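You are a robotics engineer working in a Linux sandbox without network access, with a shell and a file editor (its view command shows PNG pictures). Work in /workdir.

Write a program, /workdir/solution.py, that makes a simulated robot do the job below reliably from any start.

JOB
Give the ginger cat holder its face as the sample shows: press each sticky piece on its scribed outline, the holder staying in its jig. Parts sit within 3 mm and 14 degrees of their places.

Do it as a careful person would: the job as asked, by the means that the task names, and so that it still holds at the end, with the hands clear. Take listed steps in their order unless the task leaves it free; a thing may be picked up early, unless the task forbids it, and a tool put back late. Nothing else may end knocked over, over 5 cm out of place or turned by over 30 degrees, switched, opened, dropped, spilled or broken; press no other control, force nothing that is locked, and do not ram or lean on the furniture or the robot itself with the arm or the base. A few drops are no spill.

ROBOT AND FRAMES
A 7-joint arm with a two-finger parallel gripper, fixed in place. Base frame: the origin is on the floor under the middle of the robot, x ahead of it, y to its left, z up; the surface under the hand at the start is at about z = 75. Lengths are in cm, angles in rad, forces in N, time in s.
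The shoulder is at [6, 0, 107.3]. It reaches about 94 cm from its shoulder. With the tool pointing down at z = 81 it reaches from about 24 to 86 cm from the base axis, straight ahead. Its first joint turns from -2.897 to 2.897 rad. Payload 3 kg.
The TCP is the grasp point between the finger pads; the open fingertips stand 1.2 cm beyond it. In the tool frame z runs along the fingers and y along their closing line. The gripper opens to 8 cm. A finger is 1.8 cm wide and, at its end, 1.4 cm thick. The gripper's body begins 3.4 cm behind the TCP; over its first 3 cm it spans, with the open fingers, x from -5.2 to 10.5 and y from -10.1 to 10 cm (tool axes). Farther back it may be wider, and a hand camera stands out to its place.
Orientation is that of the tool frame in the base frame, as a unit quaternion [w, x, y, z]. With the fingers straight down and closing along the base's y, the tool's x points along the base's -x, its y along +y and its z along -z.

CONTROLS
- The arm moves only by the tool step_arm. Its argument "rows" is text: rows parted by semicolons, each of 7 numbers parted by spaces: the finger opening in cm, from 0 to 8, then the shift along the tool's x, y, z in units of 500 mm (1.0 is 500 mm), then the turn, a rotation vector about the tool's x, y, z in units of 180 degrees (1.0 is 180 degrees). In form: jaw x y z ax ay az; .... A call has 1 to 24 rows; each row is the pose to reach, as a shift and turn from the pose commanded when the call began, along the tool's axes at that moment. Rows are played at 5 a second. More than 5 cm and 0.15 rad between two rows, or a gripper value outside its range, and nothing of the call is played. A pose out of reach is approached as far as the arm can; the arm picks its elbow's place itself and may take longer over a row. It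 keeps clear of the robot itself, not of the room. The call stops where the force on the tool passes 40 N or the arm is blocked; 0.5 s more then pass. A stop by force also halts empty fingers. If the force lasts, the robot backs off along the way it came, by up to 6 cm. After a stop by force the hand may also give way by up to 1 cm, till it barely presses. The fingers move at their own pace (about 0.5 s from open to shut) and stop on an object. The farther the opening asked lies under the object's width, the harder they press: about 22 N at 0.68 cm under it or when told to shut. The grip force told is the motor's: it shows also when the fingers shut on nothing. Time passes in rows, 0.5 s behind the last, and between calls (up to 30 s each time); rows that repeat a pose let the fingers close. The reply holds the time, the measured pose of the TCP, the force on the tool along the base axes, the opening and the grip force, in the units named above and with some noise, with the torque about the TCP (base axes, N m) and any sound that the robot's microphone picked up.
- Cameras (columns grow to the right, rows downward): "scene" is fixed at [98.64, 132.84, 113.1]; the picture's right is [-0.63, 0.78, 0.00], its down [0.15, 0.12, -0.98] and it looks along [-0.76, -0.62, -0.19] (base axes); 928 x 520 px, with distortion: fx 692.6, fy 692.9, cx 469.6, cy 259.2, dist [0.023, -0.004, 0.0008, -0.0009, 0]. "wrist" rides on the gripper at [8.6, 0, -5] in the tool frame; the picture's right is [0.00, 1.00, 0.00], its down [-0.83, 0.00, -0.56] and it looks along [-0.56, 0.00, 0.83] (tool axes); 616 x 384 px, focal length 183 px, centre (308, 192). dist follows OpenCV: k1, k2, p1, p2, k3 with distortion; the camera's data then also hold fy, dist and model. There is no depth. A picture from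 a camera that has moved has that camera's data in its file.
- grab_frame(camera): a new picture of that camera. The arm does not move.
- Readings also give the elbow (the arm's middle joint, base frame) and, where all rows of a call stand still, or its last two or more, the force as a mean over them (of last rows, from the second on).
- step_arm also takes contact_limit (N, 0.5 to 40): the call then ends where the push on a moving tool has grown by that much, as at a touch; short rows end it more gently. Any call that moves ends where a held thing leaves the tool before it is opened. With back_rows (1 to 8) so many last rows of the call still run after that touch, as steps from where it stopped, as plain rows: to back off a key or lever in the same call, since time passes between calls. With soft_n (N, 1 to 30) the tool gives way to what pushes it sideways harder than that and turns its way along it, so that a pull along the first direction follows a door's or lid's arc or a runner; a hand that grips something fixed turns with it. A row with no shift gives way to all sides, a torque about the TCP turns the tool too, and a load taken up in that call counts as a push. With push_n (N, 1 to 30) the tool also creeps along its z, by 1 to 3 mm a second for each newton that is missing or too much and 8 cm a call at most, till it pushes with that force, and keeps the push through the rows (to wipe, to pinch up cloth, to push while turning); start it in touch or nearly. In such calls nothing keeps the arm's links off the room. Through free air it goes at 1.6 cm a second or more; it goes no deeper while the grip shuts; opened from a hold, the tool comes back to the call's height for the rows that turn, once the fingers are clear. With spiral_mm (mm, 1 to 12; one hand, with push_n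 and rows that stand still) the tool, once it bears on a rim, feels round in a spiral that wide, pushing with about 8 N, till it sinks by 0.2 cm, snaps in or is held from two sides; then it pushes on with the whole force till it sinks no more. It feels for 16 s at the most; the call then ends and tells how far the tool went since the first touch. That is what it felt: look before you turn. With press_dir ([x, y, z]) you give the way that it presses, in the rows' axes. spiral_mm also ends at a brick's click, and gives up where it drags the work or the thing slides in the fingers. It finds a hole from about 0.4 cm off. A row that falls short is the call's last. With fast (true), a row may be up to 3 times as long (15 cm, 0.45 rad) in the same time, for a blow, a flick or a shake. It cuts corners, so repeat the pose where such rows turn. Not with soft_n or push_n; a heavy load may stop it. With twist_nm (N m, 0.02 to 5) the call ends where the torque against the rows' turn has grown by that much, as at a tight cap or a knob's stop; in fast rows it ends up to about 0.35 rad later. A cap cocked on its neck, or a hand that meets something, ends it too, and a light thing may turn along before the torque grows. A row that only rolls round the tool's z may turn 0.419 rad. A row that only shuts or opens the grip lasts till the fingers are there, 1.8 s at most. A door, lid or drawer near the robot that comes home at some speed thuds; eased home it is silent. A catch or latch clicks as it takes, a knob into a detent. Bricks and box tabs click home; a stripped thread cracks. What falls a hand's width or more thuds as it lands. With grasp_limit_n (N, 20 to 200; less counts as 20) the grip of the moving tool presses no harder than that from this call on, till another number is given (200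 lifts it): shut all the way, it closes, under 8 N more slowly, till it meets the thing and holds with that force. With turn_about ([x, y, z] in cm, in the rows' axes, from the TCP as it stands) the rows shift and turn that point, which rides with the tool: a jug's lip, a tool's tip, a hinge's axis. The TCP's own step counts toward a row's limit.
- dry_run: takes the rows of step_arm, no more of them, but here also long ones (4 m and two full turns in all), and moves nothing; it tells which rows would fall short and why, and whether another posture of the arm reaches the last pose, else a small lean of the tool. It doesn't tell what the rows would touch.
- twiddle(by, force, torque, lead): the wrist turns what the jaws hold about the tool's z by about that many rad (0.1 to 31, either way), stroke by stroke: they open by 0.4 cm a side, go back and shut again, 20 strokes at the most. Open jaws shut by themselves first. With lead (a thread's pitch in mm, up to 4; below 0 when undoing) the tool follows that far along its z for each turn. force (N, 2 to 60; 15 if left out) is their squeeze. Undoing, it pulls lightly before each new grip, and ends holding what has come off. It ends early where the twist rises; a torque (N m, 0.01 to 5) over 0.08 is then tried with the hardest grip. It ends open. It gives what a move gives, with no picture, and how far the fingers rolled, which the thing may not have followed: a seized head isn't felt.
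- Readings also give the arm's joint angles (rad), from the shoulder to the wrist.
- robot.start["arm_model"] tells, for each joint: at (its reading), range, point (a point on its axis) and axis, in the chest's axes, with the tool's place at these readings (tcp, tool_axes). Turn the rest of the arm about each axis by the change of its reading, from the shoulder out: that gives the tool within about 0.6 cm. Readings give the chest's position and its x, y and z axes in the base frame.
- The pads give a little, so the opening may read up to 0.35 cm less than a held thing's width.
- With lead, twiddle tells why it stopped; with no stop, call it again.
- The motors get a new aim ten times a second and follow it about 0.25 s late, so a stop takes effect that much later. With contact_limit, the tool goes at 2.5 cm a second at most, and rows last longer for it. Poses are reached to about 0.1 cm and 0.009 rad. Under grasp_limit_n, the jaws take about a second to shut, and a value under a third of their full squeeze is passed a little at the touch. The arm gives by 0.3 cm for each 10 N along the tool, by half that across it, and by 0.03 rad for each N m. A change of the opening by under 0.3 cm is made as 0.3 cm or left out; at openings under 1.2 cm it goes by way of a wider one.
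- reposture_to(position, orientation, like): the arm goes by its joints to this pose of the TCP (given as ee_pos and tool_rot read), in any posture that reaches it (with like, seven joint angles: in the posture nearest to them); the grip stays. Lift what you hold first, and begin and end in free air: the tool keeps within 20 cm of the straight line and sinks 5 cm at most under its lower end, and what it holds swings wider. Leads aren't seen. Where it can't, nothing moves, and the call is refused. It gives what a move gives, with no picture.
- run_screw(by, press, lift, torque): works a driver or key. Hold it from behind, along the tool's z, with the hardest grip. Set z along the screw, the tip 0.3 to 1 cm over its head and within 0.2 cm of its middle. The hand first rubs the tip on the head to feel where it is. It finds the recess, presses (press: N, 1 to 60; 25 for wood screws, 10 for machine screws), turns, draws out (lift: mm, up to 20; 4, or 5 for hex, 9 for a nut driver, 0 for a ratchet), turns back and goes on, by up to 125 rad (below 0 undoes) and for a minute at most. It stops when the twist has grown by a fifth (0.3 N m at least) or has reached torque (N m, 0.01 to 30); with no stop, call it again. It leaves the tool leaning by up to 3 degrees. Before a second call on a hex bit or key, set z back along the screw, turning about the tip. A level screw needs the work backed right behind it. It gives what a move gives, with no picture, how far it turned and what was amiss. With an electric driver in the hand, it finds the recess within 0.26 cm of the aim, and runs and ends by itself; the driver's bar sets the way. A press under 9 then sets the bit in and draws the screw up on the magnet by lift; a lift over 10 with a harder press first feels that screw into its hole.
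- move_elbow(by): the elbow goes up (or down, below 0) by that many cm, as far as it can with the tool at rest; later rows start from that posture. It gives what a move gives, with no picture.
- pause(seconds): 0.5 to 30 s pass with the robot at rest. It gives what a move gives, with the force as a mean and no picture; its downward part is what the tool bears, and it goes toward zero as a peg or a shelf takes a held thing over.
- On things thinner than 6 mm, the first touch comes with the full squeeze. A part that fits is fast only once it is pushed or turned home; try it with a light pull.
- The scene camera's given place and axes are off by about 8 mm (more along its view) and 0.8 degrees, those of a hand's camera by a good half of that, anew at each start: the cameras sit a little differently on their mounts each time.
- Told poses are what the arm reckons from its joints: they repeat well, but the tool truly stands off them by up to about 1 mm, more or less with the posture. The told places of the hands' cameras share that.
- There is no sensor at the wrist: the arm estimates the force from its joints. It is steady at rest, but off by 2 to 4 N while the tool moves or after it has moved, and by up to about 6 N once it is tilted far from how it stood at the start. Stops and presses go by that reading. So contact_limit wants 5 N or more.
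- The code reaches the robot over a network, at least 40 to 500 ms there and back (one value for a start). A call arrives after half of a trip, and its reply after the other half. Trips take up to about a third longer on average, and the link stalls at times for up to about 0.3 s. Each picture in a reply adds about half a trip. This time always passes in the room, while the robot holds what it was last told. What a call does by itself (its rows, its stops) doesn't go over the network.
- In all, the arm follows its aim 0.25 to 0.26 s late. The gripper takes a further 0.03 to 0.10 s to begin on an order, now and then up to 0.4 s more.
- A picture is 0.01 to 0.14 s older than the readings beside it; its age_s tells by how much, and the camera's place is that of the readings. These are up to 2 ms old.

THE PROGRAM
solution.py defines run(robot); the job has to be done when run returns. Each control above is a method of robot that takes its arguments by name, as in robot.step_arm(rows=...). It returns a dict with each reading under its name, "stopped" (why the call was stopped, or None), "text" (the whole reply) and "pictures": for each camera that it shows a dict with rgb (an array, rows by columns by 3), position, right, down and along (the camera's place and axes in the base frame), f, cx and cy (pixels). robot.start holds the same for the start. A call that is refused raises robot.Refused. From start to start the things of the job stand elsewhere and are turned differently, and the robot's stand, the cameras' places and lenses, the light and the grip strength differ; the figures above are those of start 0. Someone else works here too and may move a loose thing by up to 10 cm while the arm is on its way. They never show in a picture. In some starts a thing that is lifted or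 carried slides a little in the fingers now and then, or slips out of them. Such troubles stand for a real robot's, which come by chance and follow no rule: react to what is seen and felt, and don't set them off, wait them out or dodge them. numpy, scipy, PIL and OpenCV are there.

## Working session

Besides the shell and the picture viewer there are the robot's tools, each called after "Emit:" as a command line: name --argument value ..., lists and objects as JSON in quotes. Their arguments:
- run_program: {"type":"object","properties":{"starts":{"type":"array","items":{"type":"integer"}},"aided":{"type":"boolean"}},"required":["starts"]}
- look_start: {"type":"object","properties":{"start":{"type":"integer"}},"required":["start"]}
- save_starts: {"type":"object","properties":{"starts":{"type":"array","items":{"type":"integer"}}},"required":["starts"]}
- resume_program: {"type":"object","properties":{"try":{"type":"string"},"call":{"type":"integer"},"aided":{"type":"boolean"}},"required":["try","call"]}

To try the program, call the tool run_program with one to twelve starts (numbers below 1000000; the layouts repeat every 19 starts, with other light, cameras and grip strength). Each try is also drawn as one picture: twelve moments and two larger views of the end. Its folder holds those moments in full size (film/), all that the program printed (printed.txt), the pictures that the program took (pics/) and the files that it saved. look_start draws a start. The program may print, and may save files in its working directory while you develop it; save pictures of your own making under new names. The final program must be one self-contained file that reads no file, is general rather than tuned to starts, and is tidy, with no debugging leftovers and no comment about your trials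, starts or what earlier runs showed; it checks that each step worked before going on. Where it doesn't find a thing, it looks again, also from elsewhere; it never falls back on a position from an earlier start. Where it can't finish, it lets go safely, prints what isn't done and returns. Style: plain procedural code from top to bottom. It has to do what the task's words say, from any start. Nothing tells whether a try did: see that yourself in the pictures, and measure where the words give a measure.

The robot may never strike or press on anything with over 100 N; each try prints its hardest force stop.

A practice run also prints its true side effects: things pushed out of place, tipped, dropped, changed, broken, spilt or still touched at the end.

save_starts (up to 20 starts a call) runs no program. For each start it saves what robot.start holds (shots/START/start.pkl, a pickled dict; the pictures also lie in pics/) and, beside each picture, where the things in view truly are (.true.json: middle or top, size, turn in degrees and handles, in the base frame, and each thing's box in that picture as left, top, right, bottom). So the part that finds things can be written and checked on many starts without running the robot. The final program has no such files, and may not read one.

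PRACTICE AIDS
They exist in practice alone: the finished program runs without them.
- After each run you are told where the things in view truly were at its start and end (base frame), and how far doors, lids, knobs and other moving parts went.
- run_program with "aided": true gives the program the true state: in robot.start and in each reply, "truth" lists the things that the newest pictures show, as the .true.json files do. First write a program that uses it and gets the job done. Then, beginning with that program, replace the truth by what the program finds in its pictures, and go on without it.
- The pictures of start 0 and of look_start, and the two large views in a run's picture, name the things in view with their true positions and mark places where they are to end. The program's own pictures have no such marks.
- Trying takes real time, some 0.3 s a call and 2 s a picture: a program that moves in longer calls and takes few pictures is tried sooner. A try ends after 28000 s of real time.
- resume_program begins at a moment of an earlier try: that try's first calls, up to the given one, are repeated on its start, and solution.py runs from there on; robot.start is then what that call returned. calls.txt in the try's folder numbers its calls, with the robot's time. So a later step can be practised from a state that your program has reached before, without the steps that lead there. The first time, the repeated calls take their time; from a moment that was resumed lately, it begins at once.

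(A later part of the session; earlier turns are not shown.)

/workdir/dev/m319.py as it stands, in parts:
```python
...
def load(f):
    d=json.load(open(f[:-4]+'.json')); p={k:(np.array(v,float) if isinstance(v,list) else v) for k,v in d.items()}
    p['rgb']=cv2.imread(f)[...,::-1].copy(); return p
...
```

View /tmp/a.png

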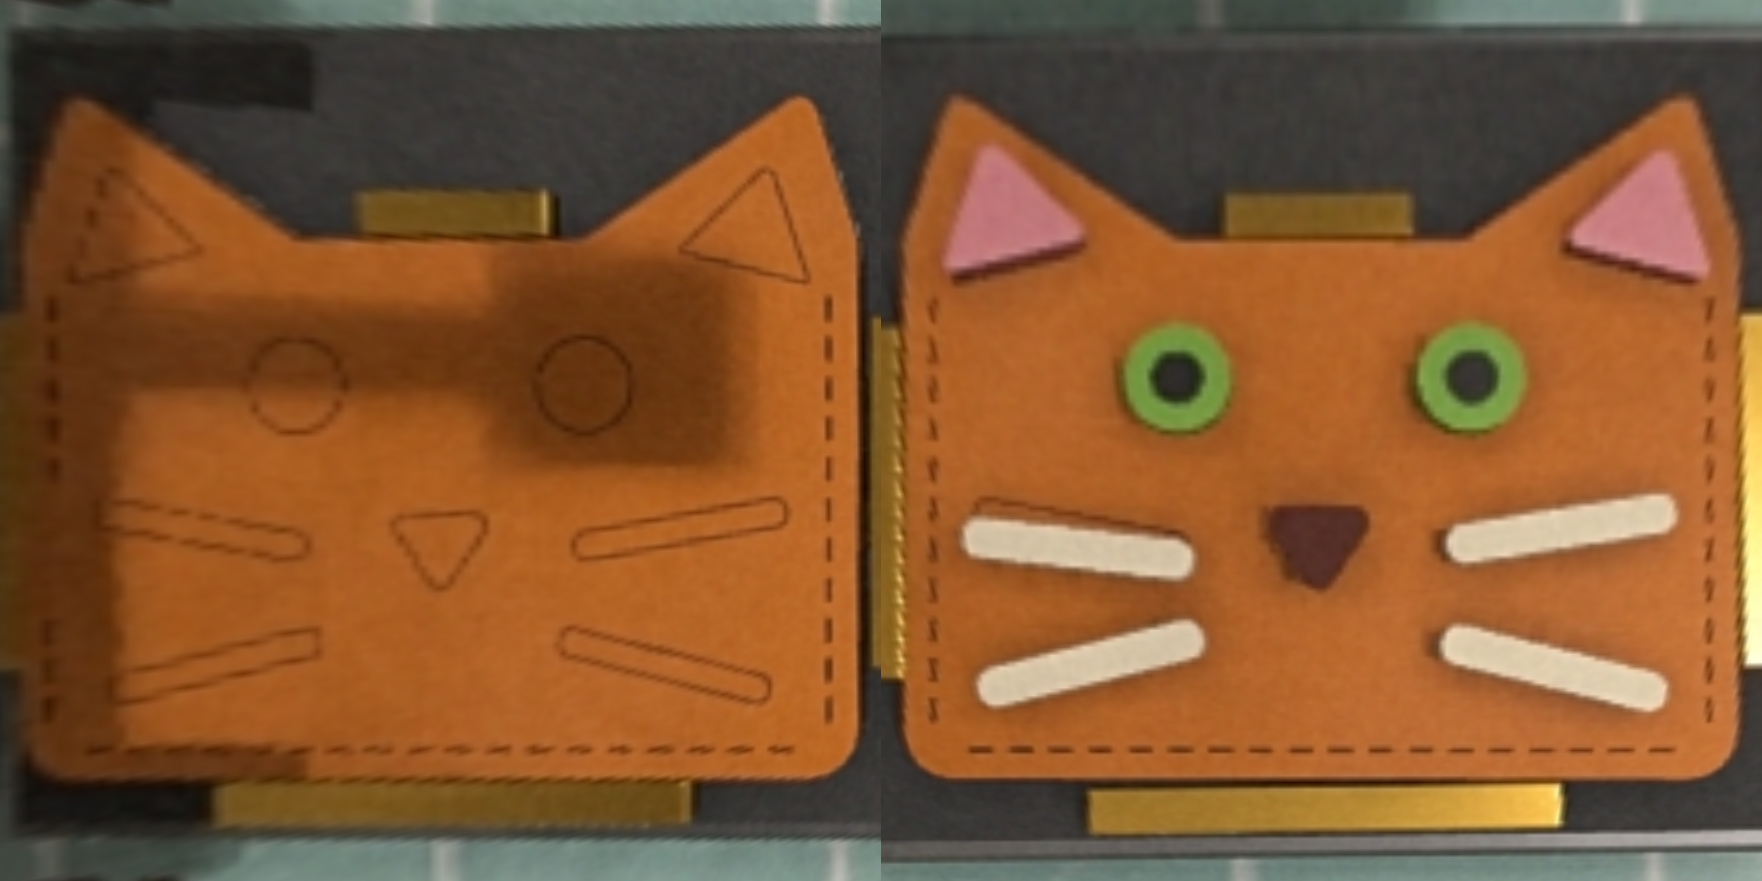

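```bash
cd /workdir; for s in 312 313 314 315 316 317 318 319 320 321 322 323; do echo "== $s: $(grep -c grab_frame runs/038_start$s/calls.txt) pictures; $(wc -l < runs/038_start$s/calls.txt) calls"; done; sed -n 84,108p runs/038_start319/calls.txt | cut -c1-200
```

```text
== 312: 48 pictures; 197 calls
== 313: 47 pictures; 194 calls
== 314: 47 pictures; 194 calls
== 315: 46 pictures; 192 calls
== 316: 52 pictures; 220 calls
== 317: 47 pictures; 195 calls
== 318: 47 pictures; 195 calls
== 319: 49 pictures; 202 calls
== 320: 73 pictures; 279 calls
== 321: 52 pictures; 214 calls
== 322: 50 pictures; 208 calls
== 323: 51 pictures; 214 calls
84 126.9 s step_arm
85 128.0 s step_arm
86 128.8 s step_arm
87 134.2 s step_arm
88 134.9 s step_arm
89 135.0 s grab_frame
90 136.7 s step_arm
91 138.1 s step_arm
92 139.9 s step_arm
93 139.9 s grab_frame
94 143.3 s step_arm
95 143.3 s grab_frame
96 144.6 s step_arm
97 144.6 s grab_frame
98 145.9 s step_arm
99 146.0 s grab_frame
100 149.5 s step_arm
101 151.0 s step_arm
102 152.2 s step_arm
103 155.9 s step_arm
104 158.0 s step_arm
105 161.2 s step_arm
106 161.2 s grab_frame
107 164.5 s step_arm
108 164.6 s grab_frame
```

```bash
cd /workdir; cat > dev/sheet38.py <<'E'
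import sys,glob,json,numpy as np,cv2
run=sys.argv[1]; a=int(sys.argv[2]); b=int(sys.argv[3]); cols=int(sys.argv[4]); sc=float(sys.argv[5])
fs=[f for f in sorted(glob.glob('runs/%s/pics/*_wrist.png'%run))][a:b]; ims=[]
for f in fs:
    im=cv2.imread(f)[0:300,158:458]; im=cv2.resize(im,None,fx=sc,fy=sc,interpolation=cv2.INTER_AREA); cv2.putText(im,f.split('/')[-1][:3],(3,16),0,.55,(255,255,0),2); ims.append(im)
while len(ims)%cols: ims.append(ims[0]*0)
cv2.imwrite(sys.argv[6],np.vstack([np.hstack(ims[k:k+cols]) for k in range(0,len(ims),cols)]))
E
python dev/sheet38.py 038_start320 8 80 11 .6 /tmp/a.png
python - <<'E'
import glob,json,numpy as np
H={312:(2.2,55.9,0),313:(41.1,45,-45),314:(7.2,55.9,0),315:(7.2,55.9,0),316:(17.2,55.9,0),317:(55.9,2.8,-90),318:(12.2,65.9,0),319:(2.2,55.9,0),320:(2.2,65.9,0),321:(17.2,55.9,0),322:(7.2,60.9,0),323:(7.2,60.9,0)}
for s,h in H.items():
    o=''
    for f in sorted(glob.glob('runs/038_start%d/pics/*_wrist.json'%s))[8:]:
        p=json.load(open(f))['position']; a=np.radians(h[2]); q=(np.array(p[:2])-h[:2])@np.array([[np.cos(a),-np.sin(a)],[np.sin(a),np.cos(a)]]); z=p[2]-76.2
        c='S' if z>15.5 else 'F' if z>12.4 and abs(q[0])<1 else 'G' if z>11.2 and abs(q[0]-3)<1 else 'p' if z>8.8 and q[0]>9 and z<10.3 else '.'
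        o+=c if c!='S' else 'S'+f.split('/')[-1][:3]
    print(s,o)
E
```

```text
312 S028S030p..Fp..Fp..Fp..Fp..FS146S148p..Fp..Fp..Fp..F
313 S029S031p..FFp..Fp..Fp..Fp..Fp..Fp..Fp..Fp..F
314 S028S030p..Fp..Fp..Fp..Fp..Fp..Fp..Fp..Fp..FF
315 S028S030p..Fp..Fp..Fp..Fp..Fp..Fp..Fp..Fp..F
316 S029S031p..FFp..Fp..FpS118S120.p..Fp..Fp..Fp..Fp..FFp..F
317 S028S030p..FFp..Fp..Fp..Fp..Fp..Fp..Fp..Fp..F
318 S029S031p..FFp..Fp..Fp..Fp..Fp..Fp..Fp..Fp..F
319 S028S030p..Fp..Fp..Fp..FFFFp..Fp..Fp..Fp..Fp..F
320 S028S031p..F....FFp..Fp..F....F....FFp..FFp..Fp..Fp..F....FpS272S275...FFp..F
321 S028S030p..FFp..Fp..Fp..Fp..FpS158S160p..Fp..FS205S207p..Fp..F
322 S028S030p..FFp..Fp..Fp..Fp..FpS157S159p..Fp..Fp..Fp..F
323 S028S030p..Fp..Fp..Fp..F....Fp..Fp..Fp..Fp..Fp..F
```

View /tmp/a.png

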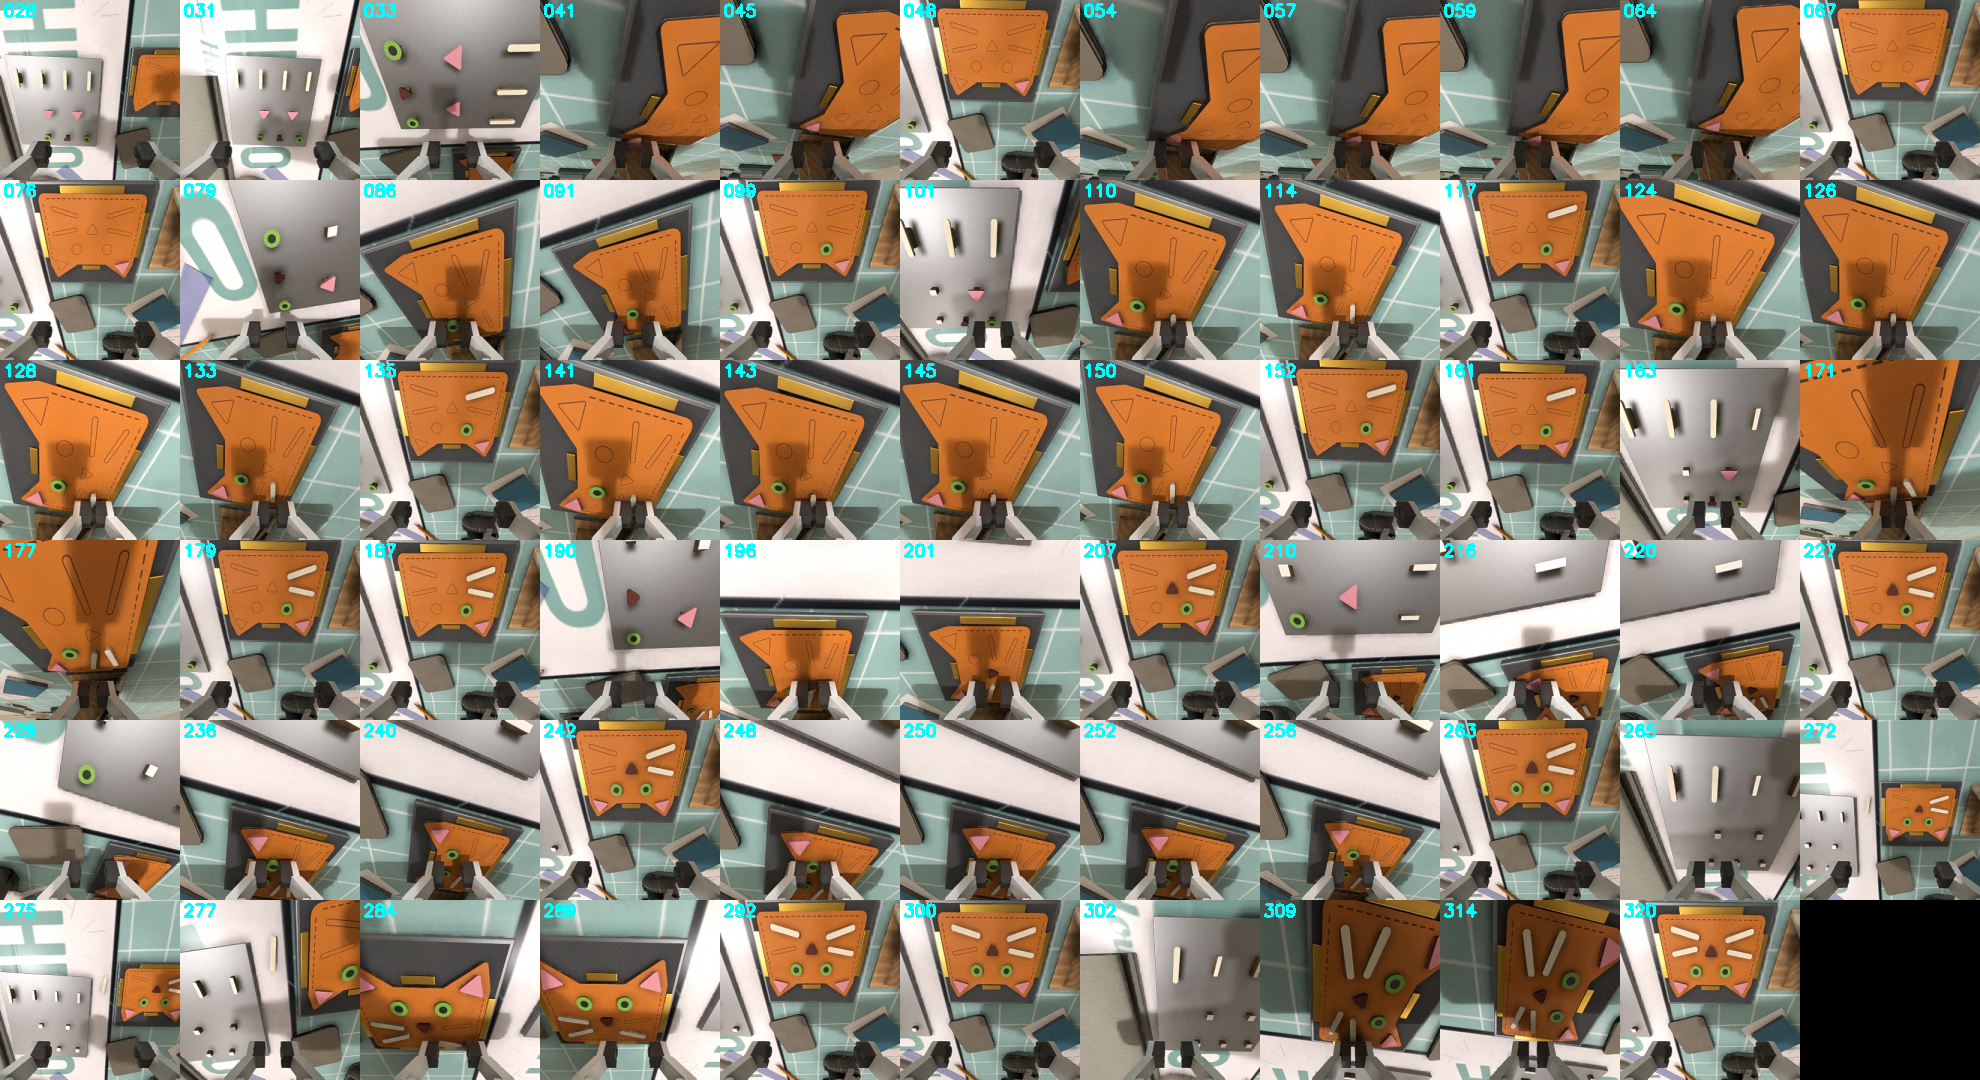

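```bash
cd /workdir; python - <<'E'
import glob,cv2,numpy as np
rows=[]
for s,n in ((316,108),(321,148),(322,147),(323,96),(312,140)):
    fs=[f for f in sorted(glob.glob('runs/038_start%d/pics/*_wrist.png'%s)) if int(f.split('/')[-1][:3])>=n][:6]
    ims=[]
    for f in fs:
        im=cv2.imread(f)[0:280,148:468].copy(); cv2.putText(im,'%d/'%s+f.split('/')[-1][:3],(3,16),0,.55,(255,255,0),2); ims.append(im)
    rows.append(np.hstack(ims))
cv2.imwrite('/tmp/a.png',np.vstack(rows))
E
```

```text
(no output)
```

View /tmp/a.png

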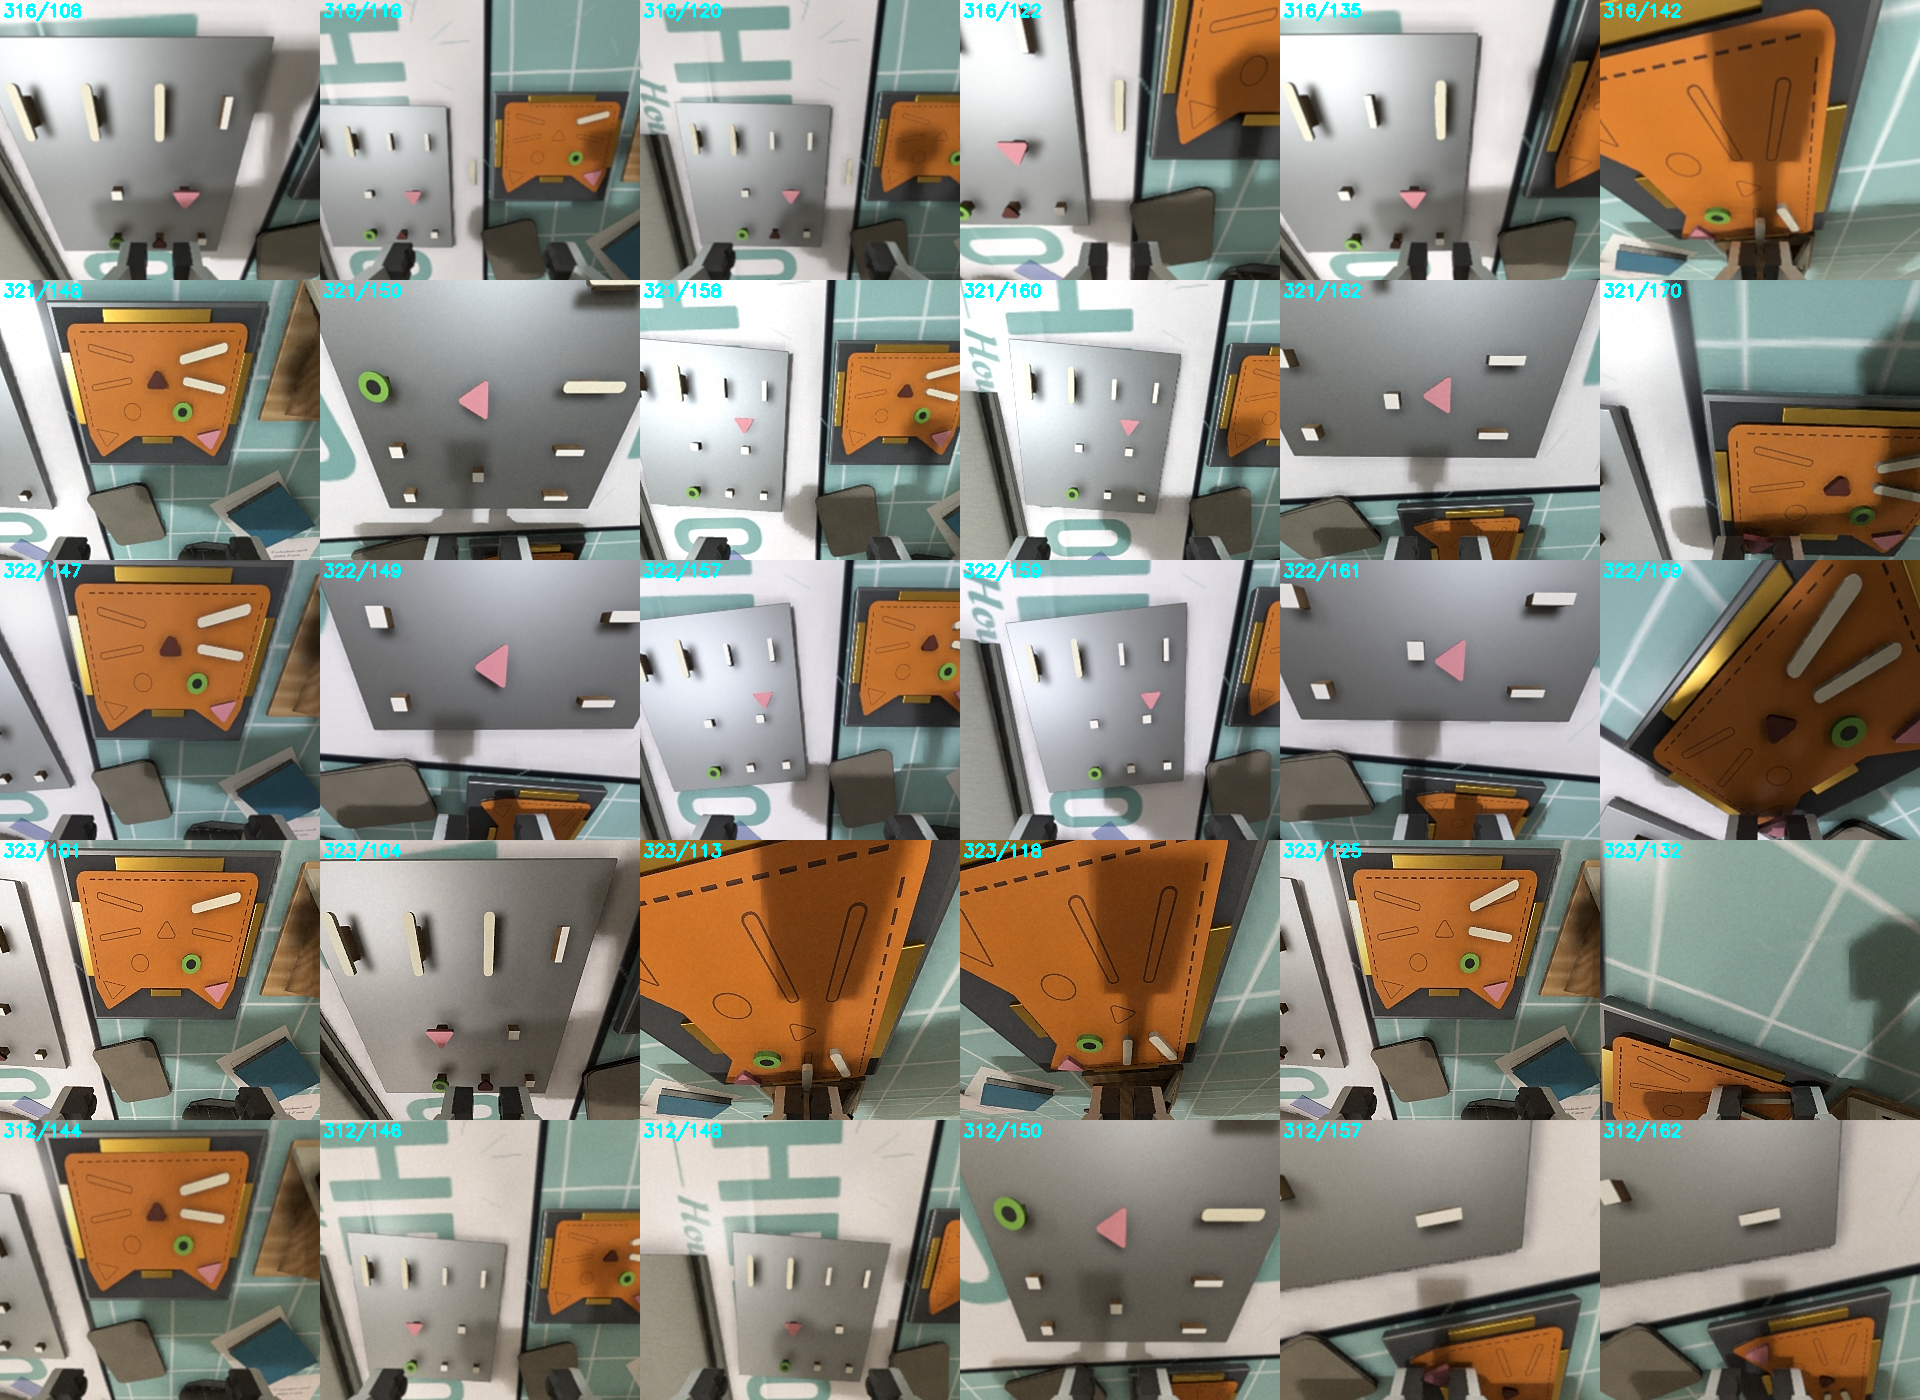

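```bash
cd /workdir; cmp solution.py runs/038_start323/solution.py && echo "identical to the tested file"; grep -nE "open\(|pickle|truth|imwrite|_CAP|np\.load|np\.save" solution.py; grep -n "print(" solution.py; python -m py_compile solution.py && echo compiles; python - <<'E'
import glob,cv2,numpy as np
ims=[]
for s in range(312,324):
    f=sorted(glob.glob('runs/038_start%d/pics/*_wrist.png'%s))[-1]
    im=cv2.resize(cv2.imread(f)[0:200,198:418],None,fx=1.5,fy=1.5,interpolation=cv2.INTER_CUBIC); cv2.putText(im,str(s),(3,18),0,.6,(255,255,0),2); ims.append(im)
cv2.imwrite('/tmp/a.png',np.vstack([np.hstack(ims[k:k+4]) for k in (0,4,8)]))
E
```

```text
identical to the tested file
1084:        print('Stopped:', trouble)
1089:    print('Not done: ' + ', '.join(missing) if missing else 'All nine pieces are pressed on their outlines.')
compiles
```

View /tmp/a.png

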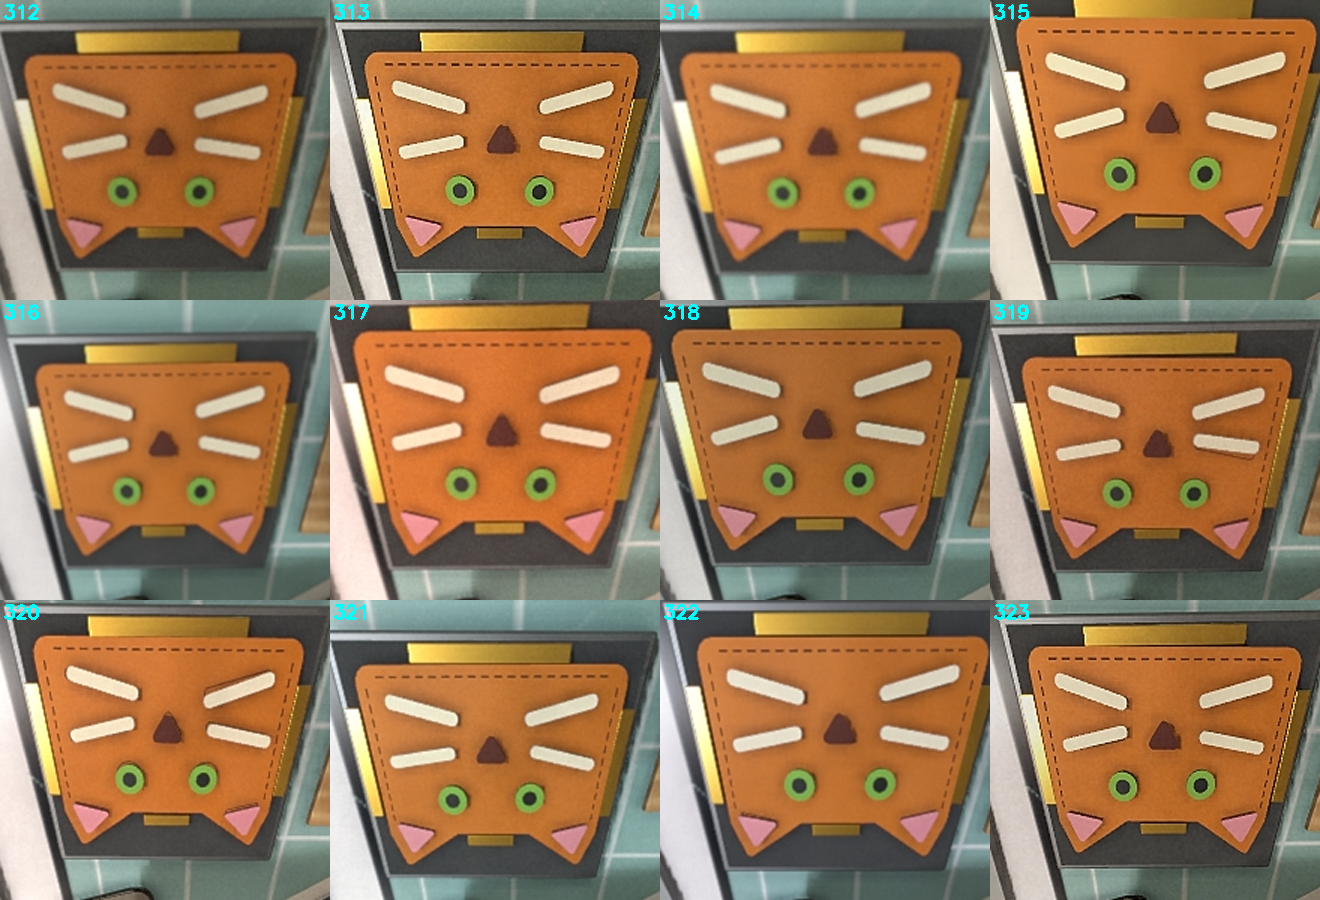

